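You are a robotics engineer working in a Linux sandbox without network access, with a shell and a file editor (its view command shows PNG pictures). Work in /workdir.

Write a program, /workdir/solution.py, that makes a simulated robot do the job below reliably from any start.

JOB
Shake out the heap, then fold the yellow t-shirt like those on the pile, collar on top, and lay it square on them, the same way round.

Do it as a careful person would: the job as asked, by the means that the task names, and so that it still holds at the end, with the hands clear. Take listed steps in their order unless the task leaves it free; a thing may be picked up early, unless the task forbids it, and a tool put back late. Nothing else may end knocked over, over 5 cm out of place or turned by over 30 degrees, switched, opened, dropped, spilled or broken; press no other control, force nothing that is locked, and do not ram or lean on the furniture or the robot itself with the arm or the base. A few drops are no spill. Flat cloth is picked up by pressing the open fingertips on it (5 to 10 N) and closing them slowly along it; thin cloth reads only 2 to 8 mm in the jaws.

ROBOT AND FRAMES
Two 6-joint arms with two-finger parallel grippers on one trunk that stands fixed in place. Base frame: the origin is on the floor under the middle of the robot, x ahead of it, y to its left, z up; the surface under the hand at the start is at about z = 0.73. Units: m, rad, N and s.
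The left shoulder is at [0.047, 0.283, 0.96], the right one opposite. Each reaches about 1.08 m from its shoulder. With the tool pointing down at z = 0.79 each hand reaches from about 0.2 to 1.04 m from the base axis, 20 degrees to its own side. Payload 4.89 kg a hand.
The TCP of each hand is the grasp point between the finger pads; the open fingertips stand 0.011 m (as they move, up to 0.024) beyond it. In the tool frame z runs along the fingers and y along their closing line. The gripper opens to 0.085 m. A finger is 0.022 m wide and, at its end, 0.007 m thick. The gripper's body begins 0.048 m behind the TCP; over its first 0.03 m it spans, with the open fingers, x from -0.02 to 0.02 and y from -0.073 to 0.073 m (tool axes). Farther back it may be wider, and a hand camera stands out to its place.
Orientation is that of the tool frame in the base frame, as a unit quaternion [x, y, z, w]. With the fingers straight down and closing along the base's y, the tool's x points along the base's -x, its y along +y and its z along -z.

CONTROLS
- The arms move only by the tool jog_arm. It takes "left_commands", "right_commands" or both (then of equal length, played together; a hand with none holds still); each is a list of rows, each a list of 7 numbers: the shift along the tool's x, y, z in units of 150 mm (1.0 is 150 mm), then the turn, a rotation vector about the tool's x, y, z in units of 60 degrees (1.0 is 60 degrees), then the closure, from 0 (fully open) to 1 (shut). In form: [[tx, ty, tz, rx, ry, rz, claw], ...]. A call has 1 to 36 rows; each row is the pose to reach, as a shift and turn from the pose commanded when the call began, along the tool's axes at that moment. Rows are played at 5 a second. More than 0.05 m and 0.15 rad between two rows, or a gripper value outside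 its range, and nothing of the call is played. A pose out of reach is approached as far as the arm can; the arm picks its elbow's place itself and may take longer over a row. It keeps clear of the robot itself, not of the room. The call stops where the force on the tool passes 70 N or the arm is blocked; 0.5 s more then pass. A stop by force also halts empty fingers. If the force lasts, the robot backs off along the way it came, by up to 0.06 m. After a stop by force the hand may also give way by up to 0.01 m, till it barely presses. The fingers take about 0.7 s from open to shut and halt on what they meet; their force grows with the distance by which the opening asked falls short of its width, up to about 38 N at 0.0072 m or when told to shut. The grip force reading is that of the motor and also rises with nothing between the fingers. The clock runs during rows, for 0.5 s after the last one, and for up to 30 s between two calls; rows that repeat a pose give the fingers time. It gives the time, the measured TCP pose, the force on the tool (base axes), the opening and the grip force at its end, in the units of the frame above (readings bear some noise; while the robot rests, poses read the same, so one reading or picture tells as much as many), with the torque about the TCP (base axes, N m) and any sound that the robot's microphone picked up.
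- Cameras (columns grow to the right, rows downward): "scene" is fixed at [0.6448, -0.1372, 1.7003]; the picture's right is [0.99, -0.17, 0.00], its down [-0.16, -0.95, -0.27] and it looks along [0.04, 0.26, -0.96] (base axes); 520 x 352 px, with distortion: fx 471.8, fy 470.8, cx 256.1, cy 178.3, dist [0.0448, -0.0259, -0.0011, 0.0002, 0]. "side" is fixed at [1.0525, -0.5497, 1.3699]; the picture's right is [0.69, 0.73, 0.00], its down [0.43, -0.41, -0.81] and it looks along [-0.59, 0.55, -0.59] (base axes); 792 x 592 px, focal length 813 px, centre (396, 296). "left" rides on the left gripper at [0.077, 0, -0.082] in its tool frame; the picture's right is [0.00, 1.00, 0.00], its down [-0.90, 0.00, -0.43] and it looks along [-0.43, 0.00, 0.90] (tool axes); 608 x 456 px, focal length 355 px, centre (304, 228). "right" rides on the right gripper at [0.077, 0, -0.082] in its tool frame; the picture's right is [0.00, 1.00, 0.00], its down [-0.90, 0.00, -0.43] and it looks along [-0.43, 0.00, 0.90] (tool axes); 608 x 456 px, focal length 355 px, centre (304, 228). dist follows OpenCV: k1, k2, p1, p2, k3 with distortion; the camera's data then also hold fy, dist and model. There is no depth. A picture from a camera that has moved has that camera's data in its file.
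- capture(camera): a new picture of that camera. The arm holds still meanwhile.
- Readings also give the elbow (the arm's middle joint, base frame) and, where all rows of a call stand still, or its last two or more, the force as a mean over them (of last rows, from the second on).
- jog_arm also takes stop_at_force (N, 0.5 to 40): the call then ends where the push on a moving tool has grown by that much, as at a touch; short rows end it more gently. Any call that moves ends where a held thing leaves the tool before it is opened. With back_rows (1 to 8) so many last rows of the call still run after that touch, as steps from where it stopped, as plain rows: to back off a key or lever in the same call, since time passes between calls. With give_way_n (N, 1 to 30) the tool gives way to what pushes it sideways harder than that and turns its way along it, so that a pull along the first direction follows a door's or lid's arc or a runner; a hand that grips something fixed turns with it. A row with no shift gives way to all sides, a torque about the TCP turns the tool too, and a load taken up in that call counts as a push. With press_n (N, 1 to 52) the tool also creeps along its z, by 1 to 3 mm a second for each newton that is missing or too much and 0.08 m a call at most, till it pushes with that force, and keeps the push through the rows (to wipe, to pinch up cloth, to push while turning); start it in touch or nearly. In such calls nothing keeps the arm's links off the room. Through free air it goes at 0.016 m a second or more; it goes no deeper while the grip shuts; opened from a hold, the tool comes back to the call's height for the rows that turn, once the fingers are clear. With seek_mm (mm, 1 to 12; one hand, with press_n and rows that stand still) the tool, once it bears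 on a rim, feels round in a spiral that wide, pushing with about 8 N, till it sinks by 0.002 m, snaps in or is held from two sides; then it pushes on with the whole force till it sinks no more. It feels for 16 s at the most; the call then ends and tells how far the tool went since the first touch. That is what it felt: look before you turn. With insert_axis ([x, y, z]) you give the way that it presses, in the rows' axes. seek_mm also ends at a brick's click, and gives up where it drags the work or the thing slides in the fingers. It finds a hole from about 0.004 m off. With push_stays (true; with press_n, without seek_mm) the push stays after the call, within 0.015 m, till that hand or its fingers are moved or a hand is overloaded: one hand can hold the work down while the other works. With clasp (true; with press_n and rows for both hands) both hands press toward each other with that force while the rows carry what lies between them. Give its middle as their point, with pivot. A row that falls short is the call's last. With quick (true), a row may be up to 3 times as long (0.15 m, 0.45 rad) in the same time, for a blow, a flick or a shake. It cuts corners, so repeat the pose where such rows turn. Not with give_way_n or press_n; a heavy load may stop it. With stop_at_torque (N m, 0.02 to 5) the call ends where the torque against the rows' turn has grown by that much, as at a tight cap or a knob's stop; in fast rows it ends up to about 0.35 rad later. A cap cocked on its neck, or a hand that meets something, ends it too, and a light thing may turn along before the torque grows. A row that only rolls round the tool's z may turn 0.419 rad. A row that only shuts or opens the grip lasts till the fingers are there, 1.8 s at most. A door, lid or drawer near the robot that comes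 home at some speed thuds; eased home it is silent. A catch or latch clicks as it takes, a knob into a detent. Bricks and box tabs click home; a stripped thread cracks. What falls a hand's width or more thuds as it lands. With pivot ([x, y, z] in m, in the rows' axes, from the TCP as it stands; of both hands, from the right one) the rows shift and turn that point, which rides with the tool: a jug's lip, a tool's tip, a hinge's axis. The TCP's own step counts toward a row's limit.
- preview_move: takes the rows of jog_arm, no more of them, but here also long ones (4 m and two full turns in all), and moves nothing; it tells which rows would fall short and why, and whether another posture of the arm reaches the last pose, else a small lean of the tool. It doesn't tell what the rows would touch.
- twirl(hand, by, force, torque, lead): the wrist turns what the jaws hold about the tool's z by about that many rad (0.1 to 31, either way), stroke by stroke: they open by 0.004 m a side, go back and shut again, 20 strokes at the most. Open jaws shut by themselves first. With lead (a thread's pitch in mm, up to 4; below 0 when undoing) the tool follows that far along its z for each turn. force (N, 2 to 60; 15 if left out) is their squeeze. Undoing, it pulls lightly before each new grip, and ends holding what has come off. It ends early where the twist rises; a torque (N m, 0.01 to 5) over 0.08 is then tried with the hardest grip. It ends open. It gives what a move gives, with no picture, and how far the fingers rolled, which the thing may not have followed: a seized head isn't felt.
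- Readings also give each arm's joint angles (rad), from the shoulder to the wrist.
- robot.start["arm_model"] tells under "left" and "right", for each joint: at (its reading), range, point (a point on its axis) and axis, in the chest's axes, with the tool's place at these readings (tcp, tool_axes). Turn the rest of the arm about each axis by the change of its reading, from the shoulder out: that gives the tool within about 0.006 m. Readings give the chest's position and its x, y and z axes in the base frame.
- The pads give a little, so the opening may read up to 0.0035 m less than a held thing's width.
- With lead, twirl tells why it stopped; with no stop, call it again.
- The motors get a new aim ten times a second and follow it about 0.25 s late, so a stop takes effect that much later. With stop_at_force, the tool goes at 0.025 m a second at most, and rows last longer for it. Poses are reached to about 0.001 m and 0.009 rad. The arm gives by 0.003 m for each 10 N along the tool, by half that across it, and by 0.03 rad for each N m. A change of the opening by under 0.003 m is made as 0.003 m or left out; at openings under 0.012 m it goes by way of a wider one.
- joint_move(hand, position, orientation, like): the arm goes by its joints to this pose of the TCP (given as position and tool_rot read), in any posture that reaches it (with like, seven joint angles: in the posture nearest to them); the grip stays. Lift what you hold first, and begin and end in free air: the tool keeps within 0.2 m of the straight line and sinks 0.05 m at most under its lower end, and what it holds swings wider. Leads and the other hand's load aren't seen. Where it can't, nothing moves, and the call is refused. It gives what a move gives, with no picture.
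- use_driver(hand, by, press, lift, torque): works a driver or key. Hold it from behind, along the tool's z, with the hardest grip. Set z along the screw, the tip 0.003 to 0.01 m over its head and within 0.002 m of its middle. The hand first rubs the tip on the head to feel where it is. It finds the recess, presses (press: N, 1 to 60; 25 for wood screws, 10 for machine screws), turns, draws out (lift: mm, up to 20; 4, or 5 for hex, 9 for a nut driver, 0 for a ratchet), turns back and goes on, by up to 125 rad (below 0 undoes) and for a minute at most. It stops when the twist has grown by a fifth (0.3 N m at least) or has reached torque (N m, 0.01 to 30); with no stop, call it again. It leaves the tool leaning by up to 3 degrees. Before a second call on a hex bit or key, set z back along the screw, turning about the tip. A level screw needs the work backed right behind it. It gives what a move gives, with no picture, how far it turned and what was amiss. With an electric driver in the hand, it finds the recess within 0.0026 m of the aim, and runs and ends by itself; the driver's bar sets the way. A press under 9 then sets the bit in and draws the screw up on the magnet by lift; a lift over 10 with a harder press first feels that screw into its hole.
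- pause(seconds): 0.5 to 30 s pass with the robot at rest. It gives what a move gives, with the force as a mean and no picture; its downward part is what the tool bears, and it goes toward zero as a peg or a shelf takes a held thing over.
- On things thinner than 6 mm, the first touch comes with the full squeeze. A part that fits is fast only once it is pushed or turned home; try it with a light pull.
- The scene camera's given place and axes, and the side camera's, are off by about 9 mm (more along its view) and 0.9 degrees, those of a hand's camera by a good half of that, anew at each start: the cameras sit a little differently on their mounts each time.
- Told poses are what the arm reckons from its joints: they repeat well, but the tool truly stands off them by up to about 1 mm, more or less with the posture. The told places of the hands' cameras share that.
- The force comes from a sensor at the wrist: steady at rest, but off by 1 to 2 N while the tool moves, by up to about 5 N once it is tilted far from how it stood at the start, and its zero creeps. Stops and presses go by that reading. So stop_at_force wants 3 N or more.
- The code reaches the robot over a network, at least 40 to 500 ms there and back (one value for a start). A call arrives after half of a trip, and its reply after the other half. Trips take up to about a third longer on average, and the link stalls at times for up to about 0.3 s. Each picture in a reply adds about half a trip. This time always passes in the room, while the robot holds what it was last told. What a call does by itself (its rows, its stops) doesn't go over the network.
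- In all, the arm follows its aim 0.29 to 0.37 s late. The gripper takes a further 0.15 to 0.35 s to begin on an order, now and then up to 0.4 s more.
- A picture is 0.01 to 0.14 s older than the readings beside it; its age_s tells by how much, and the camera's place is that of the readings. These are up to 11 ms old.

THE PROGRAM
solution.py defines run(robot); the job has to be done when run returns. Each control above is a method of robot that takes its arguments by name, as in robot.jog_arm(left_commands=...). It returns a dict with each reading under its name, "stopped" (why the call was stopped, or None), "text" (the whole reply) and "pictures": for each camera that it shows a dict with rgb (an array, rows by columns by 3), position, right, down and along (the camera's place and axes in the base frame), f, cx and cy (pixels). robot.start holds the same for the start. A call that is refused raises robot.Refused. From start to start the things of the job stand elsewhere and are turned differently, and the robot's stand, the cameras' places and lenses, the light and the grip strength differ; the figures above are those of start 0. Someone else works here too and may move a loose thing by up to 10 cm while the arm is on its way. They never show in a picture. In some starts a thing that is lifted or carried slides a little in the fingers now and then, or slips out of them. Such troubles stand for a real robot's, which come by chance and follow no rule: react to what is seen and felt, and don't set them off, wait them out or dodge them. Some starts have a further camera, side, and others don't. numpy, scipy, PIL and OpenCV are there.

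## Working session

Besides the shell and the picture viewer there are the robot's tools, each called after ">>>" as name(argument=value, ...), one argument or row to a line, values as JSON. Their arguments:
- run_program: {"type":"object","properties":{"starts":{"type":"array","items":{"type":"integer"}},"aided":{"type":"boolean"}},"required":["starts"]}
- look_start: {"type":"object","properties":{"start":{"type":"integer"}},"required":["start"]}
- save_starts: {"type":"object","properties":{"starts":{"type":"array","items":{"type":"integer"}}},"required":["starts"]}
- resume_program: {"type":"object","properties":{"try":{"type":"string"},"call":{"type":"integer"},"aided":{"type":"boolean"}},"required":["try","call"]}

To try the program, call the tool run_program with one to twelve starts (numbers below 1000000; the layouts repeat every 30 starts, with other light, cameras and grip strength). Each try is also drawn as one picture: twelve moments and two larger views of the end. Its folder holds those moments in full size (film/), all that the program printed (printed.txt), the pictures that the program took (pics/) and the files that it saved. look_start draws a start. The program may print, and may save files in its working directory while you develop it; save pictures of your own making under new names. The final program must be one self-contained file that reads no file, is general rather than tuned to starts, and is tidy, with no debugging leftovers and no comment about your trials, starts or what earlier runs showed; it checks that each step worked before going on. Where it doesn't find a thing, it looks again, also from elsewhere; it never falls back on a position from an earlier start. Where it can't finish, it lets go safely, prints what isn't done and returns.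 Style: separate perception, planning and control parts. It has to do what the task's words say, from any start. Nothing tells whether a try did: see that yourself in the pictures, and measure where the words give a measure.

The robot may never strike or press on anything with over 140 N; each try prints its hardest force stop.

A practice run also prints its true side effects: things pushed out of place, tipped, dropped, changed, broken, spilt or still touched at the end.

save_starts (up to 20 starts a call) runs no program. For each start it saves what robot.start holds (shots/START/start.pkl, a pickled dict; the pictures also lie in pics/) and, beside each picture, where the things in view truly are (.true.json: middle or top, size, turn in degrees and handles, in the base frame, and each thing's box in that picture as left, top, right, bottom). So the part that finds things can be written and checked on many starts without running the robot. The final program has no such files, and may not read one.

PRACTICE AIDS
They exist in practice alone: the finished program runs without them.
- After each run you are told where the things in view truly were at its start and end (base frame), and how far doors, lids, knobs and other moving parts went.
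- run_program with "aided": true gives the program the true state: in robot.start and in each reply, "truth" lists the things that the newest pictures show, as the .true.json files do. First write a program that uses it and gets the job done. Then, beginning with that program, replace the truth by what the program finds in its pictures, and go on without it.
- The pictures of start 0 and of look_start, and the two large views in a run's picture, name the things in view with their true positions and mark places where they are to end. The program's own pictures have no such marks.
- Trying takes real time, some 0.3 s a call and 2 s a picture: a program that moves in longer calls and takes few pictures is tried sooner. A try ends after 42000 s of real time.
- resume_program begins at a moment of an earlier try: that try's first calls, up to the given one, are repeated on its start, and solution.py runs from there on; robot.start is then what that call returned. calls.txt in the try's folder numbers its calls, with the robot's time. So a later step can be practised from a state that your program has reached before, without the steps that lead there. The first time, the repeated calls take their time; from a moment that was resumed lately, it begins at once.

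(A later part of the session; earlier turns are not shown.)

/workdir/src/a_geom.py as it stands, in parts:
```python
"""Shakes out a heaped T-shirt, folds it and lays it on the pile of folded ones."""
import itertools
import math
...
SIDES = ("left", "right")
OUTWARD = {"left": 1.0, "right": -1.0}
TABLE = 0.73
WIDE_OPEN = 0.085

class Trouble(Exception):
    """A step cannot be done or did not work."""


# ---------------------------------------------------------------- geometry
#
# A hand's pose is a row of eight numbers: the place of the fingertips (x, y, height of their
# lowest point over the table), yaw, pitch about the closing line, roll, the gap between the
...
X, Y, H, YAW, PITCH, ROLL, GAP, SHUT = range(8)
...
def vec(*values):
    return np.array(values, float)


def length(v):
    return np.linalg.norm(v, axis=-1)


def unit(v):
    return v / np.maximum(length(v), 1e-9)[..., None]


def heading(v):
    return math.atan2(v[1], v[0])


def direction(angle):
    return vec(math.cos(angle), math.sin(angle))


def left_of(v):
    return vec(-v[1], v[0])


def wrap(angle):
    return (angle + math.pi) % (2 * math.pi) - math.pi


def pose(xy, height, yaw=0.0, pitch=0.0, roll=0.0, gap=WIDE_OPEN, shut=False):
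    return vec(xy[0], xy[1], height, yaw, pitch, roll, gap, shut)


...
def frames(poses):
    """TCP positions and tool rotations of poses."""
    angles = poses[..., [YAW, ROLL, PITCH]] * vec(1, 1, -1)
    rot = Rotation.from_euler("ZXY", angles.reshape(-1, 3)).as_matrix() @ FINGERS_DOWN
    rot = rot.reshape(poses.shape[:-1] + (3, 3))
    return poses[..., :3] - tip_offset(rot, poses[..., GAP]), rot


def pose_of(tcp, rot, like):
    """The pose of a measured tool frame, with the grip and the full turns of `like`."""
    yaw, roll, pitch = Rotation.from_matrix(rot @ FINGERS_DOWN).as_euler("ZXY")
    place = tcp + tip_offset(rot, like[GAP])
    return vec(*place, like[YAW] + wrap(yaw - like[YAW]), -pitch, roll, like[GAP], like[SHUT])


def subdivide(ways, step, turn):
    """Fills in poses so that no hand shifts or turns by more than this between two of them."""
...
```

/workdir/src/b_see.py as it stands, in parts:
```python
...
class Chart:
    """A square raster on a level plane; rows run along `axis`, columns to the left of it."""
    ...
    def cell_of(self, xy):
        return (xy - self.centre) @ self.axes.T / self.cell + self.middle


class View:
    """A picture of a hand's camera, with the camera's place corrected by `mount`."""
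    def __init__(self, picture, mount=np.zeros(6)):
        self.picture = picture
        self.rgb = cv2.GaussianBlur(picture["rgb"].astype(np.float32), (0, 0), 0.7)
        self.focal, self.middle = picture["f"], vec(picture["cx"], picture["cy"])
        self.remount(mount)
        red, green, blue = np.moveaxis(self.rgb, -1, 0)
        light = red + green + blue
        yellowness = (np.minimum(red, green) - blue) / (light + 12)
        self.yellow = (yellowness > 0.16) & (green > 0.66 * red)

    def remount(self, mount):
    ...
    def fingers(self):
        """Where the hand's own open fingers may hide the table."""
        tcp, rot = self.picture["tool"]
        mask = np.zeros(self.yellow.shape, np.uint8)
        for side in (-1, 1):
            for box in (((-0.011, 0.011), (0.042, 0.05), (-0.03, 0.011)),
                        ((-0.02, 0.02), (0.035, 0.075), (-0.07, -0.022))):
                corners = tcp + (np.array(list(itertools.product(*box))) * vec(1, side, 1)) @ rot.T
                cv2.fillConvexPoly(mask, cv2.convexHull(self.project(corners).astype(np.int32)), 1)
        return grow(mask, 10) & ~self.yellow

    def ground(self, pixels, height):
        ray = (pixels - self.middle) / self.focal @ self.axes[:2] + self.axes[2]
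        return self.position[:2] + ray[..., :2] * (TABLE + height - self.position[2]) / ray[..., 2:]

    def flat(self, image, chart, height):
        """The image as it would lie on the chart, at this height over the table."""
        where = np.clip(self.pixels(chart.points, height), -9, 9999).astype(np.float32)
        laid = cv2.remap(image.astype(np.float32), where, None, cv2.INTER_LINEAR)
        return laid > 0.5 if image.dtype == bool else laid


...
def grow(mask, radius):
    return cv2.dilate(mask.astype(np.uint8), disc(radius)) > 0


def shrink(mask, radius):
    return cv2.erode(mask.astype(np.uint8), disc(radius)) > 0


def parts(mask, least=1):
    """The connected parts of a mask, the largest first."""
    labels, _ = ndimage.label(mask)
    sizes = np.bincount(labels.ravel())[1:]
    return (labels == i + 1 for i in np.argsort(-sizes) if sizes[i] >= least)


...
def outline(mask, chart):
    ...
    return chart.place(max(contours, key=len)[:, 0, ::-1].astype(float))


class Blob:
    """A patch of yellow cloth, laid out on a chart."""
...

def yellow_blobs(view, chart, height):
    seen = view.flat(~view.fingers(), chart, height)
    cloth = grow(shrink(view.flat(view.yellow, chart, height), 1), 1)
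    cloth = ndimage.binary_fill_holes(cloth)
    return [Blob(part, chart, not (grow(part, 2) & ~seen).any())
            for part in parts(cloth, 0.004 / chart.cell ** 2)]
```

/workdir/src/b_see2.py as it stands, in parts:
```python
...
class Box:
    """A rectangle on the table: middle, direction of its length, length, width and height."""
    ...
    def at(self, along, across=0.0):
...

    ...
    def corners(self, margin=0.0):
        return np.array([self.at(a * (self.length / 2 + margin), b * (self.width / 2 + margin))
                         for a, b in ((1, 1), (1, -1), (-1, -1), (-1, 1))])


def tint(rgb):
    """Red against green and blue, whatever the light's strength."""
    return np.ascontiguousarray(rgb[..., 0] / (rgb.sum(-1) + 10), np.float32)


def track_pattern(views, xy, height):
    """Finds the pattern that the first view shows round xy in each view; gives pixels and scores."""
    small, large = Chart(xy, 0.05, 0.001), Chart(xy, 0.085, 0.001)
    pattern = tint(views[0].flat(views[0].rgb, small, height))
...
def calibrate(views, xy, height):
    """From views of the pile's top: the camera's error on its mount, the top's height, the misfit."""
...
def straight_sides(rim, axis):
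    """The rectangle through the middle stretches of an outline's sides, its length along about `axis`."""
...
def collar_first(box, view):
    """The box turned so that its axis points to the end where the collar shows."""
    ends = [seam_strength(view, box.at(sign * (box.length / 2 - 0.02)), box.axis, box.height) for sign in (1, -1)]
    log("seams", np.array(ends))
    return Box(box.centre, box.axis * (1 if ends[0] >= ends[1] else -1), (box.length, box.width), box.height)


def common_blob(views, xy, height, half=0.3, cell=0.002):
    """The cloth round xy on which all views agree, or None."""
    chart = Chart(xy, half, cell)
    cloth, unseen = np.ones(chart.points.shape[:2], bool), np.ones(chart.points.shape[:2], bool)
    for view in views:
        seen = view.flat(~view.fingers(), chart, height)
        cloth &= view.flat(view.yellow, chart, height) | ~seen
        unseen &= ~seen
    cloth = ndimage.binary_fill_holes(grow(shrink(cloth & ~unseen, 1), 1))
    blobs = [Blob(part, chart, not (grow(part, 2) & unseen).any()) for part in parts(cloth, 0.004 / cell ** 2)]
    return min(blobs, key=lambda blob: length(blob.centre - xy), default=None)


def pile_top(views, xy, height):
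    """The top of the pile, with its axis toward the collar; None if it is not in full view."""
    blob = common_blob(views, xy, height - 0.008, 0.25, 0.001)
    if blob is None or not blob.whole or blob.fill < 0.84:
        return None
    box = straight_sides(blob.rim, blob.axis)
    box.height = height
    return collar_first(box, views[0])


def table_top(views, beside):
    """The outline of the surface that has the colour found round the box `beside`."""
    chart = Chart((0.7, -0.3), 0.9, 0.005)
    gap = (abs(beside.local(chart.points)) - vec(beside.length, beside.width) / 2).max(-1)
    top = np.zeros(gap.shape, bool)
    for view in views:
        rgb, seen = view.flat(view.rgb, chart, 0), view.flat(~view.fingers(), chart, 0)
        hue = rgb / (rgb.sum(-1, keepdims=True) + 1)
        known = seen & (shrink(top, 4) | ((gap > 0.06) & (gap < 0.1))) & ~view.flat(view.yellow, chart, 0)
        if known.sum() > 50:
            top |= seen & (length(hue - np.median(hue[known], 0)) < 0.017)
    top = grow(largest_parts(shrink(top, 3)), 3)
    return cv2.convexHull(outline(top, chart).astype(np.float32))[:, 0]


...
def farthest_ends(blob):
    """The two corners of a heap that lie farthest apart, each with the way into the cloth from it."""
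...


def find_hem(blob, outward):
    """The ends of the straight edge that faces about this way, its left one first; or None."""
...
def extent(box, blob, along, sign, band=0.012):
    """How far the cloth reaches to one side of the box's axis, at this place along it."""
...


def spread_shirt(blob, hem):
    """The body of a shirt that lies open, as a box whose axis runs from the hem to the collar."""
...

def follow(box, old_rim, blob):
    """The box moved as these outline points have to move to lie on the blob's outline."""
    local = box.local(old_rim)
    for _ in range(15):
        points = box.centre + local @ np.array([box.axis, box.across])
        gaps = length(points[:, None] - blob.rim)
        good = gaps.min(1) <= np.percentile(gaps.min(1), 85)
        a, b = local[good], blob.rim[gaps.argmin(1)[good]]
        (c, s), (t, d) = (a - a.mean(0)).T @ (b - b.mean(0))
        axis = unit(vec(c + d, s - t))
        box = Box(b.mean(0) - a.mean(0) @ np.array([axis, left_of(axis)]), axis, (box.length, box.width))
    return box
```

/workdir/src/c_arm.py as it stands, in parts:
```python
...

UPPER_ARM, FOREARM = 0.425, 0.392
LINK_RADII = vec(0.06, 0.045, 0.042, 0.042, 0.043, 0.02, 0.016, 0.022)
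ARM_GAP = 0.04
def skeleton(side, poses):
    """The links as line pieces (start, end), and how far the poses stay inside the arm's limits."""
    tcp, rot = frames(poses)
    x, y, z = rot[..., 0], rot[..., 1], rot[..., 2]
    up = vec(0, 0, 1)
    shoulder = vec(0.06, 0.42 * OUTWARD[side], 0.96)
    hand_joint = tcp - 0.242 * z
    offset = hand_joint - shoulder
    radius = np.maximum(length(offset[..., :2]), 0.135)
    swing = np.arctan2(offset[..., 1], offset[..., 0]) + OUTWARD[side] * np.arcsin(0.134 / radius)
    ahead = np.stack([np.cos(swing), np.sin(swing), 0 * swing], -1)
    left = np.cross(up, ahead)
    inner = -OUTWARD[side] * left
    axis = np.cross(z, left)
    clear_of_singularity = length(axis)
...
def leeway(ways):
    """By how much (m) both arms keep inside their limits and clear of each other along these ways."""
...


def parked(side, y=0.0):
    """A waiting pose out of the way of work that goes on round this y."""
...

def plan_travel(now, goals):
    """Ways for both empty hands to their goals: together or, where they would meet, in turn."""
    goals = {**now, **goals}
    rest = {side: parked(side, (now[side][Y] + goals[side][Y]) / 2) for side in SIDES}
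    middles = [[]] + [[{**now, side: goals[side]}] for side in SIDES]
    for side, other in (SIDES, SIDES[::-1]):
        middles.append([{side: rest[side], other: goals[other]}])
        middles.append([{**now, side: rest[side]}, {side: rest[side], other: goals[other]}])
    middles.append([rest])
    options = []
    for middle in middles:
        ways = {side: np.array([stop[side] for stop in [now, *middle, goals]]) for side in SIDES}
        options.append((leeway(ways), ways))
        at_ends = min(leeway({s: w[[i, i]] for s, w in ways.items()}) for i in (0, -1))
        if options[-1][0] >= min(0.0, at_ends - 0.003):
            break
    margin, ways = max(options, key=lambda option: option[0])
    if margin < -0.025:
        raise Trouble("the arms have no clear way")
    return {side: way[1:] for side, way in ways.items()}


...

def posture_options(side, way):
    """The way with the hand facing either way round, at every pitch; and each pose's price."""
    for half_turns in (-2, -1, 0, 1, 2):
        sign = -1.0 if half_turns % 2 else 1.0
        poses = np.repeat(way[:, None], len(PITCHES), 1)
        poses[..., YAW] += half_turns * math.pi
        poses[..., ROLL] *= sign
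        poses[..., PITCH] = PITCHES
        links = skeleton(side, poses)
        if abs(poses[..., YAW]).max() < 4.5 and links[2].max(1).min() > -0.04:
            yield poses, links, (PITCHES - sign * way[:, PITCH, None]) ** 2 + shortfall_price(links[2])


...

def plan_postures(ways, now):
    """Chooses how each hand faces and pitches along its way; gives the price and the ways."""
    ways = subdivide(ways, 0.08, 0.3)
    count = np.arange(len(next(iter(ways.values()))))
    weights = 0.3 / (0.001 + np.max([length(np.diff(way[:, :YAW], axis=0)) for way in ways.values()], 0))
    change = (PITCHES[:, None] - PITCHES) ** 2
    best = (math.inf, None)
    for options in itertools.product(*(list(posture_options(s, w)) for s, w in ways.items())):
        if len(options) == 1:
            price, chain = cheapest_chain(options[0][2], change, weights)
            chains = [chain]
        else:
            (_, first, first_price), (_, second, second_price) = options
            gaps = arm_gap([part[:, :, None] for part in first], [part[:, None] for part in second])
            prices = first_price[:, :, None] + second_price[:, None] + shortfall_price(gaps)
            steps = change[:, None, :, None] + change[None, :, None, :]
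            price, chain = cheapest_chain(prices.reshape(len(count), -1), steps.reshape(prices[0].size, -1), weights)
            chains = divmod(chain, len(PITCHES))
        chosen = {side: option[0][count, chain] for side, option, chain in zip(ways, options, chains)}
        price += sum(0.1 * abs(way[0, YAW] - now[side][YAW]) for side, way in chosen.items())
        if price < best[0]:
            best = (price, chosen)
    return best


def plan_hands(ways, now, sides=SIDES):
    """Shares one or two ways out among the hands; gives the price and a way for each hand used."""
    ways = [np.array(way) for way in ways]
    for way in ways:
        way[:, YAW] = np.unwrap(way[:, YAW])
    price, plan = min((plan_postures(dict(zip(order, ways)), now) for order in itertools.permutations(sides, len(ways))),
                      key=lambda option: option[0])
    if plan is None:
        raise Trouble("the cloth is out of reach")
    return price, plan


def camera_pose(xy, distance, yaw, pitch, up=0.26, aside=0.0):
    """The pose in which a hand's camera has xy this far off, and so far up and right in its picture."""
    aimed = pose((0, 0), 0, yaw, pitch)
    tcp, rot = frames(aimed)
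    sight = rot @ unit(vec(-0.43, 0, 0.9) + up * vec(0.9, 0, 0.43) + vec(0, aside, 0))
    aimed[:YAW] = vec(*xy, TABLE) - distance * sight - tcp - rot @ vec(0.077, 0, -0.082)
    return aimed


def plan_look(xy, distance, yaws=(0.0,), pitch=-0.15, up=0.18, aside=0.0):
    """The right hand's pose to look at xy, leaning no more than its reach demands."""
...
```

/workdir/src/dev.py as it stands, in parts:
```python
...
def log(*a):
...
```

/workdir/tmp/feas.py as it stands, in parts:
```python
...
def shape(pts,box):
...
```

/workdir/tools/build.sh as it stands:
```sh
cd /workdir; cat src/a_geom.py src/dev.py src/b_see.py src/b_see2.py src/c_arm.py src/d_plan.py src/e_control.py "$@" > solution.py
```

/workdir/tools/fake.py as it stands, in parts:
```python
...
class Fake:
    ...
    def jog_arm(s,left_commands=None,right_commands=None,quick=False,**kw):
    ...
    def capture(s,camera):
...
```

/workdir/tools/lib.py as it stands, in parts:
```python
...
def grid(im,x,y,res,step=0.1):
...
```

View /workdir/tmp/a.png

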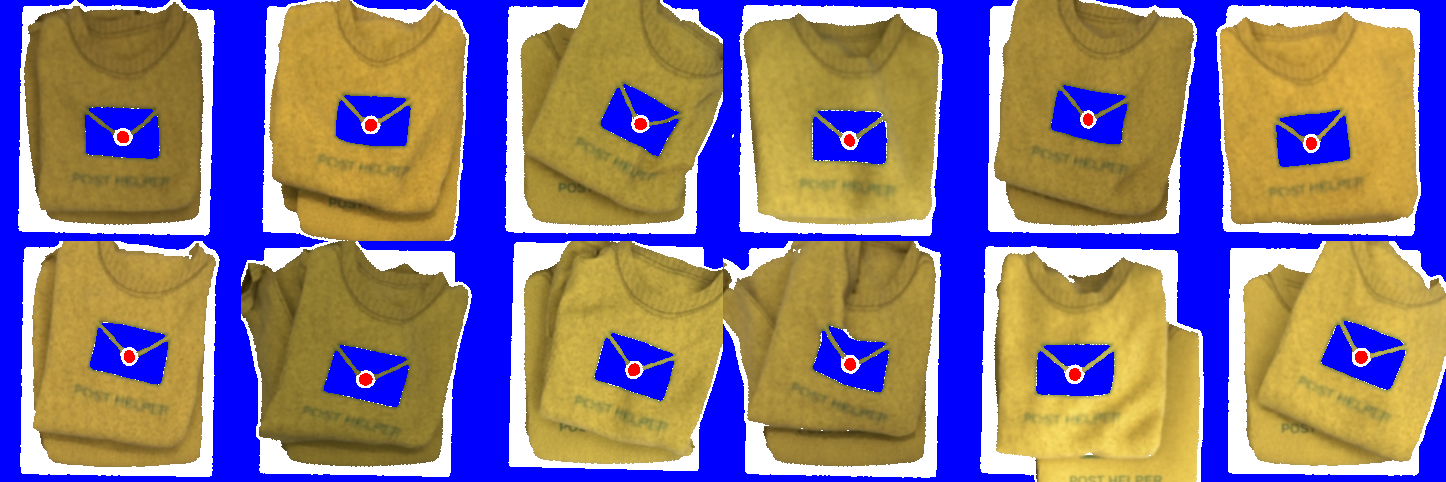

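```bash
cd /workdir; cp -r src src013; python3 - <<'E'
import re
def sub(f,a,b):
    s=open(f).read(); assert s.count(a)==1,(f,a,s.count(a)); open(f,'w').write(s.replace(a,b))
g='src/a_geom.py'
sub(g,'''class Trouble(Exception):
    """A step cannot be done or did not work."""
''','''class Trouble(Exception):
    """A step cannot be done."""


class Mishap(Trouble):
    """A move went wrong, and a new look and another try may mend it."""
''')
p='src/b_see.py'
sub(p,'''        light = red + green + blue
        yellowness = (np.minimum(red, green) - blue) / (light + 12)
        self.yellow = (yellowness > 0.16) & (green > 0.66 * red)
''','''        yellowness = (np.minimum(red, green) - blue) / (red + green + blue + 12)
        self.yellow = (yellowness > 0.16) & (green > 0.66 * red)
        self.red = np.maximum(green, blue) + 4 < 0.62 * red
''')
sub(p,'''        """Where the hand's own open fingers may hide the table."""
        tcp, rot = self.picture["tool"]
        mask = np.zeros(self.yellow.shape, np.uint8)
        for side in (-1, 1):
            for box in (((-0.011, 0.011), (0.042, 0.05), (-0.03, 0.011)),
                        ((-0.02, 0.02), (0.035, 0.075), (-0.07, -0.022))):
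''','''        """Where the hand's own fingers may hide the table."""
        (tcp, rot), half = self.picture["tool"], self.picture["opening"] / 2
        further = (WIDE_OPEN / 2 - half) * 0.4
        mask = np.zeros(self.yellow.shape, np.uint8)
        for side in (-1, 1):
            for box in (((-0.011, 0.011), (half, half + 0.008), (-0.03, 0.011 + further)),
                        ((-0.02, 0.02), (half - 0.007, half + 0.033), (-0.07, further - 0.022))):
''')
sub(p,'''    def ground(self, pixels, height):
        ray = (pixels - self.middle) / self.focal @ self.axes[:2] + self.axes[2]
        return self.position[:2] + ray[..., :2] * (TABLE + height - self.position[2]) / ray[..., 2:]
''','''    def ray(self, pixel):
        return unit((pixel - self.middle) / self.focal @ self.axes[:2] + self.axes[2])
''')
s=open(p).read()
s=s[:s.index('def yellow_blobs')]+'''def yellow_blobs(views, chart, height):
    """The patches of cloth on which all views agree, the largest first."""
    cloth, unseen = np.ones((2,) + chart.points.shape[:2], bool)
    for view in views:
        seen = view.flat(~view.fingers(), chart, height)
        cloth &= view.flat(view.yellow, chart, height) | ~seen
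        unseen &= ~seen
    cloth = ndimage.binary_fill_holes(grow(shrink(cloth & ~unseen, 1), 1))
    return [Blob(part, chart, not (grow(part, 2) & unseen).any()) for part in parts(cloth, 0.004 / chart.cell ** 2)]


def blob_near(views, xy, height, half=0.4, cell=0.002):
    """The patch of cloth nearest to xy, or None."""
    blobs = yellow_blobs(views, Chart(xy, half, cell), height)
    return min(blobs, key=lambda blob: length(blob.centre - xy), default=None)


def outline_shift(view, blob, xy):
    """How far the outline round xy now lies from where the blob has it."""
    chart = Chart(xy, 0.09)
    seen = shrink(view.flat(~view.fingers(), chart, 0.005), 3)
    cloth = view.flat(view.yellow, chart, 0.005)
    if not cloth.any():
        return math.inf
    from_edge = ndimage.distance_transform_edt(cloth) + ndimage.distance_transform_edt(~cloth)
    cells = tuple(chart.cell_of(blob.rim[length(blob.rim - xy) < 0.06]).round().astype(int).T)
    shifts = from_edge[cells][seen[cells]] * chart.cell
    return float(np.percentile(shifts, 70)) if len(shifts) > 10 else 0.0
'''
open(p,'w').write(s)

p='src/b_see2.py'
sub(p,'''    log("seams", np.array(ends))\n''','')
s=open(p).read()
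s=s[:s.index('def common_blob')]+s[s.index('def pile_top'):]
s=s.replace('common_blob(','blob_near(')
s=s.replace('''                         for a, b in ((1, 1), (1, -1), (-1, -1), (-1, 1))])
''','''                         for a, b in ((1, 1), (1, -1), (-1, -1), (-1, 1))])

    def distance(self, points):
        """How far the points lie outside; below zero inside."""
        return (abs(self.local(points)) - vec(self.length, self.width) / 2).max(-1)

    def placed(self, spot, xy, angle):
        """The box turned to this heading, with its own point `spot` at xy."""
        axis = direction(angle)
        return Box(xy - spot[0] * axis - spot[1] * left_of(axis), axis, (self.length, self.width), self.height)
''')
s=s.replace('''(abs(beside.local(chart.points)) - vec(beside.length, beside.width) / 2).max(-1)''','beside.distance(chart.points)')
s=s[:s.index('def follow')]+'''def lies_open(shirt, blob):
    """Whether the shirt shows its full length and both sleeves."""
    across = shirt.local(blob.rim)[:, 1]
    sleeves = min(across.max(), -across.min()) - shirt.width / 2
    return shirt.length > 1.17 * shirt.width and sleeves > 0.015 and blob.area > 0.96 * shirt.length * shirt.width


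def follow(box, before, after, sign):
    """The box moved as that side of the outline, which is to have kept its shape, has moved."""
    old, new = box.local(before.rim), box.local(after.rim)
    local = old[sign * old[:, 1] > 0.03][::4]
    ends = [(rim[:, 0].min() + rim[:, 0].max()) / 2 for rim in (old, new)]
    sides = [sign * (sign * rim[abs(rim[:, 0] - end + 0.1) < 0.02, 1]).max(initial=-1) for rim, end in zip((old, new), ends)]
    box = box.placed((0, 0), box.at(ends[1] - ends[0], sides[1] - sides[0]), heading(box.axis))
    for _ in range(20):
        gaps = length((box.centre + local @ np.array([box.axis, box.across]))[:, None] - after.rim)
        good = gaps.min(1) <= np.percentile(gaps.min(1), 85)
        a, b = local[good], after.rim[gaps.argmin(1)[good]]
        (c, s), (t, d) = (a - a.mean(0)).T @ (b - b.mean(0))
        box = box.placed(a.mean(0), b.mean(0), math.atan2(s - t, c + d))
    return box


def shoulder(strip, blob, sign, inset):
    """The point of the strip's end, in its frame, that lies this far in from the shoulder's corner."""
    rim = strip.local(blob.rim) * vec(1, sign)
    corner = rim[(rim @ direction(1.0)).argmax()]
    across = rim[abs(rim[:, 0] - corner[0] + 0.022) < 0.004, 1].max() - inset
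    return vec(rim[abs(rim[:, 1] - across) < 0.004, 0].max(), sign * across)


def chest_print(view, xy, axis, height):
    """The print nearest to xy as a box with about this axis, and the place of its red dot; or None."""
    chart = Chart(xy, 0.24, 0.001)
    cloth, red = (view.flat(mask, chart, height) for mask in (view.yellow, view.red))
    ink = shrink(grow(ndimage.binary_fill_holes(cloth) & ~cloth, 4), 4)
    prints = [(straight_sides(outline(part, chart), axis), chart.points[part & red].mean(0))
              for part in parts(ink, 1500) if (part & red).sum() > 30]
    return min(prints, key=lambda found: length(found[1] - xy), default=None)


def dot_bearing(view, grip, distance, expected):
    """The heading from a held point to the print's red dot, this far from it on the cloth; or None."""
    bearings = []
    for dot in parts(view.red, 150):
        ray, offset = view.ray(vec(*ndimage.center_of_mass(dot))[::-1]), grip - view.position
        depth = ray @ offset + math.sqrt(max(0.0, (ray @ offset) ** 2 - offset @ offset + distance ** 2))
        if 0.007 < math.sqrt(dot.sum()) * depth / view.focal < 0.02:
            bearings.append(wrap(heading(depth * ray - offset) - expected))
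    nearest = min(bearings, key=abs, default=math.pi)
    return expected + nearest if abs(nearest) < 0.7 else None


def off_square(packet, pile):
    """How far the packet's worst corner lies from where it would be if it lay square on the pile."""
    square = packet.placed((0, 0), pile.centre, heading(pile.axis))
    return abs(pile.local(packet.corners()) - pile.local(square.corners())).max()
'''
open(p,'w').write(s)

p='src/c_arm.py'
sub(p,'''    shoulder = vec(0.06, 0.42 * OUTWARD[side], 0.96)
''','''    shoulder = SHOULDERS[side]
''')
sub(p,'''UPPER_ARM, FOREARM = 0.425, 0.392
''','''SHOULDERS = {"left": vec(0.06, 0.42, 0.96), "right": vec(0.06, -0.42, 0.96)}
UPPER_ARM, FOREARM = 0.425, 0.392
''')
sub(p,'''def plan_travel(now, goals):''','''def drawn_in(side, way):
    """The way, drawn toward the shoulder between its ends where it would overstretch the arm."""
    inward = np.zeros(way.shape)
    inward[1:-1, :H] = unit(SHOULDERS[side][:2] - way[1:-1, :H])
    options = way + np.arange(0, 0.11, 0.01)[:, None, None] * inward
    return options[np.minimum(skeleton(side, options)[2], 0.005).argmax(0), np.arange(len(way))]


def plan_travel(now, goals):''')
sub(p,'''        options.append((leeway(ways), ways))
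''','''        ways = {side: drawn_in(side, way) for side, way in subdivide(ways, 0.085, 0.25).items()}
        options.append((leeway(ways), ways))
''')
sub(p,'''def posture_options(side, way):
    """The way with the hand facing either way round, at every pitch; and each pose's price."""
    for half_turns in (-2, -1, 0, 1, 2):
''','''def posture_options(side, way, either_way):
    """The way at every pitch, with the hand facing as given or either way round; and each pose's price."""
    for half_turns in range(-2, 3, 1 if either_way else 2):
''')
sub(p,'def plan_postures(ways, now):','def plan_postures(ways, now, either_way):')
sub(p,'posture_options(s, w))','posture_options(s, w, either_way))')
s=open(p).read()
a=s.index('def plan_hands'); b=s.index('def camera_pose')
s=s[:a]+'''def plan_hands(ways, now, sides=SIDES, either_way=True):
    """Shares one or two ways out among the hands; gives a way for each hand used."""
    ways = [np.array(way) for way in ways]
    for way in ways:
        way[:, YAW] = np.unwrap(way[:, YAW])
    orders = itertools.permutations(sides, len(ways))
    _, plan = min((plan_postures(dict(zip(order, ways)), now, either_way) for order in orders), key=lambda p: p[0])
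    if plan is None or (len(plan) == 2 and leeway(plan) < -0.03):
        raise Trouble("the cloth is out of the arms' reach")
    return plan


'''+s[b:]
open(p,'w').write(s)
E
cat > src/d_plan.py <<'E'

# ---------------------------------------------------------------- planning: the cloth's ways

HOVER = 0.075
SHIRT_LENGTH = 0.4
DRAG = 0.09
TONGUES = vec(0.15, 0.12, 0.19)
TOW_LEAN = 0.75
TOW_CLEARANCE = 0.06
CROSS_SKEW = 0.0


class Layout:
    """Where on the table the shirt is laid, so that it lies clear and both arms reach it.

    The shaken shirt is laid from `line` away from the robot. Then it is spread with the middle of
    its hem at `foot`, facing `angle`, after sliding there by `drag`. The first fold draws it by
    `pull` toward the robot."""

    def __init__(self, table, pile):
        near, left = table[:, 0].min(), table[:, 1].max()
        clear = pile.corners(0.025)[:, 1].max()
        self.line = vec(max(near + 0.08, 0.42), min(left - 0.27, max(0.0, clear + 0.26)))
        angle, pull, x, y = (grid.ravel() for grid in np.meshgrid(
            np.radians([90, 85, 80, 75, 70]), [0.0, 0.08, 0.12], near + np.arange(0.23, 0.5, 0.01),
            left - np.arange(0.03, 0.3, 0.01)))

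        def places(*points):
            down, out, pulled = np.array(points).T[..., None]
            out = out - pulled * pull
            return np.stack([x - down * np.cos(angle) + out * np.sin(angle),
                             y - down * np.sin(angle) - out * np.cos(angle)], -1)

        lying = places((0, -0.16, 0), (0.3, -0.22, 0), (0.38, -0.1, 0), (0.3, 0.22, 0), (0.41, 0.07, 0),
                       (-0.02, -0.09, 1), (0.38, -0.09, 1))
        grips = {"left": places((0, 0.15, 1), (0.37, -0.08, 1), (0.33, -0.15, 0), (0, -0.15, 0)),
                 "right": places((0, 0.12, 0), (-0.03, 0.08, 1), (0.3, 0.21, 1), (0.3, -0.21, 1))}
        spans = np.concatenate([length(grips[side] - SHOULDERS[side][:2]) for side in SIDES])
        room = np.minimum(np.minimum(lying[..., 0] - near, left - lying[..., 1]), lying[..., 1] - clear).min(0)
        drag = np.clip(lying[4, :, 1] - clear + 0.015, 0, DRAG)
        stretch = np.maximum(spans - 0.84, 0) + np.maximum(0.36 - spans, 0)
        price = (10 * np.maximum(0.025 - room, 0) + np.maximum(0.05 - room, 0) + 20 * (stretch ** 2).sum(0)
                 + 0.1 * spans.max(0) + 0.9 * pull - 0.02 * angle - 0.5 * drag)
        best = price.argmin()
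        self.foot, self.angle, self.pull, self.drag = vec(x[best], y[best]), angle[best], pull[best], drag[best]

    def pull_needed(self, shirt):
        pull = self.pull + (shirt.at(-shirt.length / 2) - self.foot) @ shirt.across
        return pull if self.pull and pull > 0.03 else 0.0


def raised(row, rise):
    return row + rise * np.eye(8)[H]


def pinch(xy, closing, gap, height=0.0, pitch=0.0, hover=HOVER):
    """Down onto the cloth with open fingers, which then shut along the direction `closing`."""
    down = pose(xy, height, heading(closing) - math.pi / 2, pitch, 0.0, gap)
    return [raised(down, rise) for rise in (hover, 0.022, 0.006, 0.0, 0.0)] + [down + np.eye(8)[SHUT]]


def release(last, back=0.03):
    """Opens the fingers and draws them off the cloth along their own line."""
    opened = last * (1 - np.eye(8)[SHUT])
    drawn = opened.copy()
    drawn[:YAW] -= back * frames(last)[1][:, 2]
    return [opened, drawn, raised(drawn, 0.06)]


def stroke_out(last, height):
    """Opens the fingers and strokes the edge that they held flat."""
    outward = direction(last[YAW] + math.pi / 2)
    stroke = [pose(last[:H] + far * outward, height, last[YAW], last[PITCH], 0.3 * last[ROLL], last[GAP])
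              for far in (0.012, 0.05)]
    return [last * (1 - np.eye(8)[SHUT]), *stroke, raised(stroke[-1], 0.08)]


def taut(middle, angle, half, height, pitch, rolls=(0.0, 0.0)):
    """Two hands that face each other with the cloth between them, their fingers closing along `angle`."""
    across = left_of(direction(angle))
    return [pose(middle + sign * half * across, height, angle - sign * math.pi / 2, pitch, sign * roll, 0.03, True)
            for sign, roll in zip((1, -1), rolls)]


def carried(grips, stages):
    """The two hands' ways from their pinches through these stages to the release."""
    return [[*grip, *poses, *release(poses[-1])] for grip, poses in zip(grips, zip(*stages))]


def shake_ways(ends, line):
    """Takes the heap by two ends, lifts and stretches it, and lays it with the held line at `line`."""
    grips = [pinch(tip + 0.022 * inward, left_of(inward), 0.042, -0.0005, 0.25, hover=0.17) for tip, inward in ends]
    middle, half = (ends[0][0] + ends[1][0]) / 2, 0.47 * SHIRT_LENGTH
    angle = heading(ends[0][0] - ends[1][0]) - math.pi / 2
    return carried(grips, [
        taut(middle, angle, 0.11, 0.05, 0.3), taut(middle, angle / 2, 0.15, 0.18, 0.45),
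        taut(line + vec(0.3, 0), 0, half, 0.37, 0.7), taut(line + vec(0.33, 0), 0, half, 0.29, 0.7),
        taut(line + vec(0.03, 0), 0, half, 0.03, 0.6), taut(line, 0, half, 0.012, 0.6)])


def spread_ways(hem, layout):
    """Hangs the shirt up by its hem's corners and lays it down, sliding it so that the sleeves unroll."""
    across = unit(hem[0] - hem[1])
    inward, half = left_of(across), length(hem[0] - hem[1]) / 2 - 0.011
    grips = [pinch(corner + 0.028 * inward - sign * 0.011 * across, -sign * inward, 0.04, -0.0005, 0.3)
             for corner, sign in zip(hem, (1, -1))]
    start, middle, ahead = heading(-inward), hem.mean(0), direction(layout.angle)
    angle, rolls, drop = start + wrap(layout.angle - start), vec(-0.8, 0.3), SHIRT_LENGTH - 0.02
    line = layout.foot - 0.025 * ahead
    landing = line - (drop + layout.drag) * ahead
    return carried(grips, [
        taut(middle + 0.04 * inward, start, half, 0.04, 0.3), taut(middle + 0.12 * inward, start, half, 0.2, 0.4),
        taut((middle + 0.25 * inward + landing) / 2, start + 0.35 * (angle - start), half, drop + 0.04, 0.4, rolls / 3),
        taut(landing + 0.01 * ahead, angle, half, drop + 0.05, 0.4, rolls), taut(landing, angle, half, drop, 0.4, rolls),
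        taut(line - 0.04 * ahead, angle, half, 0.04, 0.4), taut(line, angle, half, 0.006, 0.3)])


def fold_way(grip, toward, depth, gap, press, land, arch, pitch, points, pull=0.0, skew=0.0):
    """Pinches the cloth at `grip`, draws it back by `pull`, and lays it over a crease `depth` further in."""
    way = pinch(grip, direction(heading(toward) + skew), gap, press, pitch)
    yaw, start, flap = way[0][YAW], grip - pull * toward, depth - gap / 2
    if pull:
        way += [pose(xy, 0.012, yaw, pitch, 0, gap, True) for xy in (grip - 0.01 * toward, start)]
    for part in np.arange(1, points + 1) / points:
        angle = math.pi * part
        way.append(pose(start + toward * flap * (1 - math.cos(angle)), arch * flap * math.sin(angle) + land * part,
                        yaw - 2 * skew * part, pitch, -0.7 * part ** 1.5, 0.022, True))
    return way


def side_fold_ways(shirt, blob, sign, width, pull):
    """Lays the hem's corner and the sleeve of one side onto the back, as far as they still stick out."""
    rim, crease = shirt.local(blob.rim) * vec(1, sign), width / 2 - 0.007
    hem = np.append(rim[abs(rim[:, 1] - shirt.width / 2 + 0.025) < 0.015, 0], 0.0)
    corner = float(np.clip(np.percentile(hem, 3) + shirt.length / 2, -0.006, 0.02)) + 0.016 - shirt.length / 2
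    upper = rim[rim[:, 0] > 0]
    reach = upper @ vec(0.15, 0.99)
    sleeve = upper[reach > reach.max() - 0.004, 0].mean() - 0.003
    ways = []
    for along, press, land, facing in ((corner, -0.001, 0.008, 1), (sleeve, 0.0, 0.012, -1)):
        out = extent(shirt, blob, along, sign, 0.008) - 0.01
        if out > crease + 0.03:
            way = fold_way(shirt.at(along, sign * out), -sign * shirt.across, out - crease, 0.03, press, land, 0.65,
                           0.2 * facing * sign, 6, pull)
            ways.append(way + release(way[-1]))
    return ways


def cross_fold_ways(strip, blob, size):
    """Lays the collar's end of the strip over the hem's, so that the collar's part gets this length."""
    crease = np.percentile(strip.local(blob.rim)[:, 0], 98) - size - 0.022
    ways = []
    for sign in (1, -1):
        along, across = shoulder(strip, blob, sign, 0.018) - vec(0.025, 0)
        way = fold_way(strip.at(along, across), -strip.axis, along - crease, 0.035, 0.0, 0.012, 0.6, -0.3 * sign, 8,
                       skew=sign * CROSS_SKEW)
        ways.append(way + stroke_out(way[-1], 0.008))
    return ways


def distance_to_go(way):
    return np.append(np.cumsum(length(np.diff(way[:, :H], axis=0))[::-1])[::-1], 0.0)


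class Tow:
    """Drawing the folded shirt by a corner of its crease, like a trailer, till it lies on the pile.

    The shirt turns as if on an axle some way behind the grip; as that tongue's length is known only
    roughly, the track is chosen to serve for several."""

    def __init__(self, packet, pile, sign):
        self.packet, self.pile = packet, pile
        self.spot = vec(0.013 - packet.length / 2, sign * (packet.width / 2 - 0.013))
        self.grip = packet.at(*self.spot)
        self.trail = heading(packet.centre - self.grip)
        legs = int(np.clip(length(packet.centre - pile.centre) / 0.03, 3, 12))
        bounds = np.array([(0.005, 1.6)] + [(-0.7, 0.7)] * legs).T
        guess = vec(length(packet.centre - pile.centre) + 0.01, *np.zeros(legs))
        self.steering = least_squares(self.misfit, guess, bounds=bounds, max_nfev=40, ftol=1e-4).x
        end = self.track(self.steering)[-1]
        self.outcome = packet.placed(self.spot, end[:2], heading(packet.axis) + end[2] - self.trail)

    def track(self, steering):
        """For a length and the angles of pull: the grip's places, each with the trail for each tongue."""
        step = steering[0] / len(steering[1:])
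        rows = [vec(*self.grip, *np.full(len(TONGUES), self.trail))]
        for angle in steering[1:]:
            back = rows[-1][2] + angle
            trails = back + 2 * np.arctan(np.tan((rows[-1][2:] - back) / 2) * np.exp(-step / TONGUES))
            rows.append(vec(*(rows[-1][:2] - step * direction(back)), *trails))
        return np.array(rows)

    def poses(self, track):
        """The hand leans ahead of the corner, with its camera over the shirt."""
        pile, to_go = self.pile, distance_to_go(track)
        from_pile = np.minimum.accumulate(pile.distance(track[:, :2]))
        heights = np.interp(from_pile, (0.03, 0.15), (pile.height + TOW_CLEARANCE, 0.03))
        heights = np.minimum(heights, pile.height + 0.017 + 0.6 * to_go)
        return np.array([pose(row, height, row[2] - math.pi, -TOW_LEAN, 0.0, 0.035, True)
                         for row, height in zip(track, heights)])

    def misfit(self, steering):
        track = self.track(steering)
        place, trails = track[-1, :2], track[-1, 2:]
        centres = place + length(self.spot) * np.stack([np.cos(trails), np.sin(trails)], -1)
        turns = wrap(trails - self.trail + heading(self.packet.axis) - heading(self.pile.axis))
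        overstretch = np.maximum(0.02 - skeleton("right", self.poses(track))[2][1:], 0)
        return np.concatenate([(centres - self.pile.centre).ravel() / 0.005, turns / 0.05, overstretch / 0.003,
                               0.8 * steering[1:], 1.5 * np.diff(steering[1:]), steering[:1] / 0.4])

    def way(self):
        return subdivide({"right": self.poses(self.track(self.steering))}, 0.03, 0.2)["right"]

    def first_way(self, floor):
        """The way with the pinch before it, from which the hand comes to its lean by degrees."""
        way = self.way()
        way[:, PITCH] *= np.minimum(1, (distance_to_go(way)[0] - distance_to_go(way)) / 0.08)
        return [*pinch(self.grip, -left_of(direction(self.trail)), 0.06, floor + 0.002), *way[1:]]
E
cat > src/e_control.py <<'E'

# ---------------------------------------------------------------- control: the hands

class Hands:
    """Plays ways of poses on the robot and keeps track of where the hands are."""

    def __init__(self, robot):
        self.robot, self.reading = robot, robot.start
        self.now = {side: self.measured(side, pose((0, 0), 0)) for side in SIDES}

    def holds(self, side):
        return 0.0008 < self.reading[side + "_opening"] < 0.016

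    def measured(self, side, like):
        rot = Rotation.from_quat(self.reading[side + "_tool_rot"]).as_matrix()
        return pose_of(vec(*self.reading[side + "_position"]), rot, like)

    def commands(self, side, way):
        (start, *tcps), (turned, *rots) = frames(np.array([self.now[side], *way]))
        return [[*map(float, turned.T @ (tcp - start) / 0.15),
                 *map(float, Rotation.from_matrix(turned.T @ rot).as_rotvec() / (math.pi / 3)),
                 float(np.clip(1 - (1 - row[SHUT]) * row[GAP] / WIDE_OPEN, 0, 1))]
                for tcp, rot, row in zip(tcps, rots, way)]

    def jog(self, rows, options):
        """One call of jog_arm; tells whether it ran to its end."""
        commands = {side + "_commands": self.commands(side, way) for side, way in rows.items()}
        self.reading = self.robot.jog_arm(**commands, **options)
        cut_short = bool(self.reading["stopped"]) or "hand out of reach" in self.reading["text"]
        for side, way in rows.items():
            actual = self.measured(side, way[-1])
            free = not way[-1, SHUT] and way[-1, H] > 0.09
            astray = free and length(actual[:YAW] - way[-1, :YAW]) > 0.002
            self.now[side] = actual if cut_short or astray or "press_n" in options else way[-1].copy()
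            if cut_short:
                self.now[side][SHUT] = self.reading[side + "_opening"] < 0.016
        return not cut_short

    def play(self, ways, step=0.044, **options):
        """Moves the hands along their ways; tells whether they got to the end."""
        rows = subdivide({side: np.array([self.now[side], *way]) for side, way in ways.items()}, step, 0.13)
        return all(self.jog({side: way[first:first + 36] for side, way in rows.items()}, options)
                   for first in range(1, len(next(iter(rows.values()))), 36))

    def travel(self, goals):
        """Takes the empty hands through free air to these poses."""
        for _ in range(3):
            if self.play(plan_travel(self.now, goals)):
                return
        raise Trouble("an arm does not get where it should")

    def carry(self, ways, step=0.035, **options):
        if not self.play(ways, step, **options):
            raise Mishap(f"the move was cut short ({self.reading['stopped'] or 'out of reach'})")

    def check_grip(self, sides):
        if not all(self.holds(side) for side in sides):
            raise Mishap("a hand has no cloth")

    def let_go(self):
        """Sets down what the hands hold, opens them and lifts them clear."""
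        ways = {}
        for side, now in self.now.items():
            if now[SHUT] or now[H] < HOVER:
                low = raised(now, min(0.0, 0.1 - now[H]) if self.holds(side) else 0.0)
                opened = low * (1 - np.eye(8)[SHUT])
                ways[side] = [low, opened, raised(opened, max(0.02, 0.15 - low[H]))]
        if ways:
            self.play(ways)

    def picture(self):
        picture = self.robot.capture(camera="right")["pictures"]["right"]
        tool = frames(self.measured("right", self.now["right"]))
        return {**picture, "tool": tool, "opening": self.reading["right_opening"]}


# ---------------------------------------------------------------- control: looking

OVERVIEWS = ((0.48, -0.6), (0.5, -0.08), (0.62, -0.45), (0.55, 0.12), (0.4, -0.88), (0.38, -0.3))
PILE_VIEWS = ((0.45, -1.3, -0.05, 0.25, 0.0), (0.3, -0.3, 0.5, 0.35, 0.3),
              (0.3, 0.3, -0.4, 0.2, -0.3), (0.47, 1.57, -0.05, 0.35, 0.25))


class Eye:
    """Takes the right hand's camera where it sees things."""

    def __init__(self, hands):
        self.hands, self.mount, self.overviews = hands, np.zeros(6), []

    def view(self):
        return View(self.hands.picture(), self.mount)

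    def view_from(self, goal, y):
        self.hands.travel({"right": goal, "left": parked("left", y)})
        return self.view()

    def above(self, xy, size, yaws=(0.0, 1.57)):
        return self.view_from(plan_look(xy, size / 0.76, yaws), xy[1])

    def search(self, wanted, name, first=0):
        """Looks over the table from one place after another; gives the middle of the cloth that is wanted."""
        for place in OVERVIEWS[first:] + OVERVIEWS[:first]:
            self.overviews.append(self.view_from(pose(place, 0.5, 0, -0.05), max(0.1, place[1])))
            for blob in yellow_blobs(self.overviews[-1:], Chart((0.7, -0.3), 0.85, 0.004), 0.03):
                if wanted(blob):
                    return blob.centre
        raise Trouble(f"the {name} is not to be seen")

    def pile(self, first=0):
        """Finds and measures the pile, and by it the camera's error."""
        for attempt in range(first, first + 3):
            xy = self.search(lambda blob: blob.fill > 0.84 and 0.025 < blob.area < 0.055 and blob.centre[1] < -0.25,
                             "pile", 2 * attempt % len(OVERVIEWS))
            views = [self.view_from(plan_look(xy, distance, (yaw,), *aim), 0.1) for distance, yaw, *aim in PILE_VIEWS]
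            views.append(self.overviews[-1])
            mount, height, misfit = calibrate(views, xy, 0.04)
            pile = pile_top(views, xy, height) if misfit < 2 else None
            if pile:
                self.mount = mount
                return pile, chest_print(views[0], pile.centre, pile.axis, height)
        raise Trouble("the pile cannot be measured")

    def find_shirt(self, pile):
        return self.search(lambda blob: blob.area > 0.015 and pile.distance(blob.centre) > 0.08, "shirt", 1)

    def shirt(self, xy, size, pile, height=0.004, yaws=(0.0, 1.57)):
        """A view of the whole shirt, which is expected round xy, and its blob."""
        for _ in range(4):
            view = self.above(xy, size, yaws)
            blobs = [b for b in yellow_blobs([view], Chart(xy, 0.44), height) if pile.distance(b.centre) > 0.08]
            if blobs and blobs[0].whole:
                return view, blobs[0]
            xy, size = blobs[0].centre if blobs else self.find_shirt(pile), min(0.56, size + 0.08)
        raise Trouble("the shirt is not to be seen whole")
E
cat > src/f_job.py <<'E'


# ---------------------------------------------------------------- control: the job

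TRIES = 4
CORRECT_OVER = 0.016


class Job:
    """The steps of the job; each looks, acts and looks again till its part is done."""

    def __init__(self, robot):
        self.hands = Hands(robot)
        self.eye = Eye(self.hands)
        self.deeper = 0.0
        self.pile = self.pile_print = self.layout = None
        self.place = self.shirt = self.blob = None

    def attempt(self, action, *arguments):
        """Tells whether the action went through; if not, the hands are left open and clear."""
        try:
            action(*arguments)
            return True
        except Mishap as mishap:
            print(f"Looking again, as {mishap}.")
            self.hands.let_go()
            return False

    def look(self, xy, size, **options):
        view, self.blob = self.eye.shirt(xy, size, self.pile, **options)
        return view

    def grasp(self, ways, sides=SIDES, on_pile=False):
        """Follows the ways till the fingers hold the cloth; gives the rest of them."""
        hands = self.hands
        plan = plan_hands(ways, hands.now, sides, either_way=len(sides) == 2 or on_pile)
        hands.travel({side: way[0] for side, way in plan.items()})
        if "right" in plan and not on_pile and outline_shift(self.eye.view(), self.blob, plan["right"][0, :H]) > 0.015:
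            raise Mishap("the shirt has been moved")
        shut = int(next(iter(plan.values()))[:, SHUT].argmax())
        if on_pile:
            opened, closed = raised(plan["right"][shut - 1:shut + 1], 0.02)
            hands.carry({"right": [opened]})
            hands.carry({"right": [opened] * 8 + [closed]}, press_n=7)
        else:
            hands.carry({side: raised(way[1:shut + 1], -self.deeper) for side, way in plan.items()}, 0.044)
        if not all(map(hands.holds, plan)):
            self.deeper = min(self.deeper + 0.0015, 0.006)
        hands.check_grip(plan)
        return {side: way[shut + 1:] for side, way in plan.items()}

    def move_cloth(self, ways, step=0.035):
        self.hands.carry(self.grasp(ways), step)

    def survey(self):
        self.pile, self.pile_print = self.eye.pile()
        self.place = self.eye.find_shirt(self.pile)
        self.layout = Layout(table_top(self.eye.overviews, self.pile), self.pile)

    def shake(self, size):
        """Lifts the heap by its two ends, shakes it and lays it down stretched."""
        hands, xy = self.hands, self.place
        views = [self.eye.view_from(plan_look(xy, size / 0.76, (0.4,), -0.15, 0.25, aside), xy[1]) for aside in (0.2, -0.1)]
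        self.blob = blob_near(views, xy, 0.004)
        if self.blob is None or not self.blob.whole:
            raise Mishap("the heap is not where it was")
        rest = self.grasp(shake_ways(sorted(farthest_ends(self.blob), key=lambda end: -end[0][1]), self.layout.line))
        top = int(rest["right"][:, H].argmax())
        hands.carry({side: way[:top + 1] for side, way in rest.items()}, 0.044)
        hands.carry({side: [raised(way[top], rise) for rise in (-0.06, 0.03, -0.06, 0.03, 0, 0)]
                     for side, way in rest.items()}, 0.14, quick=True)
        hands.check_grip(SIDES)
        hands.carry({side: way[top + 1:] for side, way in rest.items()}, 0.04)

    def shake_out(self):
        """Shakes the heap till its hem shows, then spreads the shirt by the hem till it lies open."""
        layout, size, hem, hem_side, spread = self.layout, 0.32, None, None, False
        for _ in range(2 * TRIES):
            if hem is None:
                spread = False
                if self.attempt(self.shake, size):
                    self.place, hem_side = layout.line + vec(0.14, 0), vec(1, 0)
            elif self.attempt(self.move_cloth, spread_ways(hem, layout), 0.04):
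                self.place, hem_side, spread = layout.foot - 0.2 * direction(layout.angle), direction(layout.angle), True
            view = self.look(self.place, 0.5 if spread else 0.42)
            self.place, size = self.blob.centre, self.blob.length + 0.08
            hem = None if hem_side is None else find_hem(self.blob, hem_side)
            if spread and hem is not None:
                self.shirt = spread_shirt(self.blob, hem)
                if lies_open(self.shirt, self.blob):
                    if chest_print(view, self.shirt.centre, self.shirt.axis, 0.004):
                        raise Trouble("the shirt lies face up")
                    return
        raise Trouble("the shirt does not come to lie open")

    def fold_side(self, sign):
        for tries_left in range(TRIES, -1, -1):
            pull = self.layout.pull_needed(self.shirt) if sign < 0 else 0.0
            ways = side_fold_ways(self.shirt, self.blob, sign, self.pile.width, pull)
            if not ways:
                return
            if tries_left:
                before = self.blob
                self.attempt(self.move_cloth, ways)
                self.look(self.shirt.at(0, (0.05 if sign < 0 else 0.0) - pull), 0.42 if sign < 0 else 0.36, height=0.006)
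                self.shirt = follow(self.shirt, before, self.blob, -sign)
        raise Trouble("a side does not stay folded")

    def fold(self):
        """Lays both sides onto the back, and then the collar's end over the hem's."""
        self.fold_side(-1)
        self.fold_side(1)
        for _ in range(TRIES):
            strip = straight_sides(self.blob.rim, self.shirt.axis)
            self.attempt(self.move_cloth, cross_fold_ways(strip, self.blob, self.pile.length), 0.04)
            self.look(strip.at(-0.13), 0.33, height=0.012)
            self.shirt = self.shirt.placed((0, 0), self.blob.centre, heading(strip.axis))
            if self.blob.length < (strip.length + self.pile.length) / 2:
                return
        raise Trouble("the collar's end does not stay folded")

    def confirm_pile(self):
        pile = self.pile
        seen = chest_print(self.eye.above(pile.centre, 0.33), pile.centre, pile.axis, pile.height)
        if not seen or not self.pile_print or abs(seen[0].corners() - self.pile_print[0].corners()).max() > 0.006:
            self.pile, self.pile_print = self.eye.pile()

    def tow(self, tow, dot):
        """Draws the shirt onto the pile, steering by where the print's dot trails behind the hand."""
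        hands, sign, to_dot = self.hands, np.sign(tow.spot[1]), dot - tow.spot
        on_pile = self.pile.distance(tow.grip) < 0
        way = self.grasp([tow.first_way(self.pile.height * on_pile)], ("right",), on_pile)["right"]
        for to_go in () if on_pile else (0.31, 0.2, 0.1):
            ahead = distance_to_go(way) > to_go
            if ahead.sum() < 3:
                continue
            hands.carry({"right": way[ahead]})
            hands.check_grip(["right"])
            way, grip = way[~ahead], hands.now["right"]
            expected = grip[YAW] + math.pi + heading(to_dot) - heading(-tow.spot)
            bearing = dot_bearing(self.eye.view(), grip[:YAW] + vec(0, 0, TABLE), length(to_dot), expected)
            if bearing is not None:
                tow = Tow(tow.packet.placed(tow.spot, grip[:H], bearing - heading(to_dot)), self.pile, sign)
                way = plan_hands([tow.way()], hands.now, ("right",), either_way=False)["right"][1:]
        hands.carry({"right": [*way, *release(way[-1], 0.045)]})

    def measure_packet(self, xy, axis):
        """The folded shirt on the table, and the place of the print's dot in its frame."""
        view = self.look(xy, 0.33, height=0.012)
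        packet = straight_sides(self.blob.rim, axis)
        seen = chest_print(view, packet.centre, packet.axis, 0.025)
        if not seen:
            raise Trouble("the folded shirt does not show its front")
        return packet, packet.local(seen[1])

    def find_packet(self, packet, dot):
        """Where the folded shirt lies now, told by its print."""
        for xy in (self.pile.centre, self.hands.now["right"][:H], packet.centre):
            view = self.eye.above(xy, 0.36)
            seen = chest_print(view, xy, self.pile.axis, self.pile.height + 0.028)
            if seen:
                return packet.placed(dot, seen[1], heading(seen[0].axis))
        raise Trouble("the folded shirt is not to be seen")

    def stack(self):
        """Tows the folded shirt onto the pile, and draws it straight there if need be."""
        self.confirm_pile()
        xy, axis = self.shirt.centre, -self.shirt.axis
        for _ in range(TRIES):
            packet, dot = self.measure_packet(xy, axis)
            if self.attempt(self.tow, Tow(packet, self.pile, -1), dot):
                break
            hand = self.hands.now["right"]
            if self.pile.distance(hand[:H]) < 0.02:
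                break
            axis = direction(hand[YAW] + math.pi - math.atan2(packet.width, packet.length))
            xy = hand[:H] - 0.11 * direction(hand[YAW])
        else:
            raise Trouble("the folded shirt does not stay in the hand")
        for tries_left in range(TRIES - 1, -1, -1):
            packet = self.find_packet(packet, dot)
            error = off_square(packet, self.pile)
            if error < CORRECT_OVER or not tries_left:
                break
            tows = [tow for tow in (Tow(packet, self.pile, sign) for sign in (1, -1))
                    if self.pile.distance(tow.grip) < -0.005 and off_square(tow.outcome, self.pile) < error - 0.005]
            if not tows:
                break
            self.attempt(self.tow, min(tows, key=lambda tow: off_square(tow.outcome, self.pile)), dot)
        if error > 0.025:
            raise Trouble(f"a corner lies {error:.3f} m off the pile's")


def run(robot):
    job = Job(robot)
    steps = ((job.survey, "finding the pile and the heap"), (job.shake_out, "shaking out the heap"),
             (job.fold, "folding the shirt"), (job.stack, "laying it square on the pile"))
    for done, (step, _) in enumerate(steps):
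        try:
            step()
        except (Trouble, robot.Refused) as trouble:
            print(f"Not done: {', '.join(name for _, name in steps[done:])}; {trouble}.")
            with contextlib.suppress(robot.Refused):
                job.hands.let_go()
            return
    print("The shirt lies folded on the pile.")
E
sed -i 's/^import itertools/import contextlib\nimport itertools/' src/a_geom.py
mkdir -p old; mv src/x_*.py src/dev.py old/
```

```text
(no output)
```

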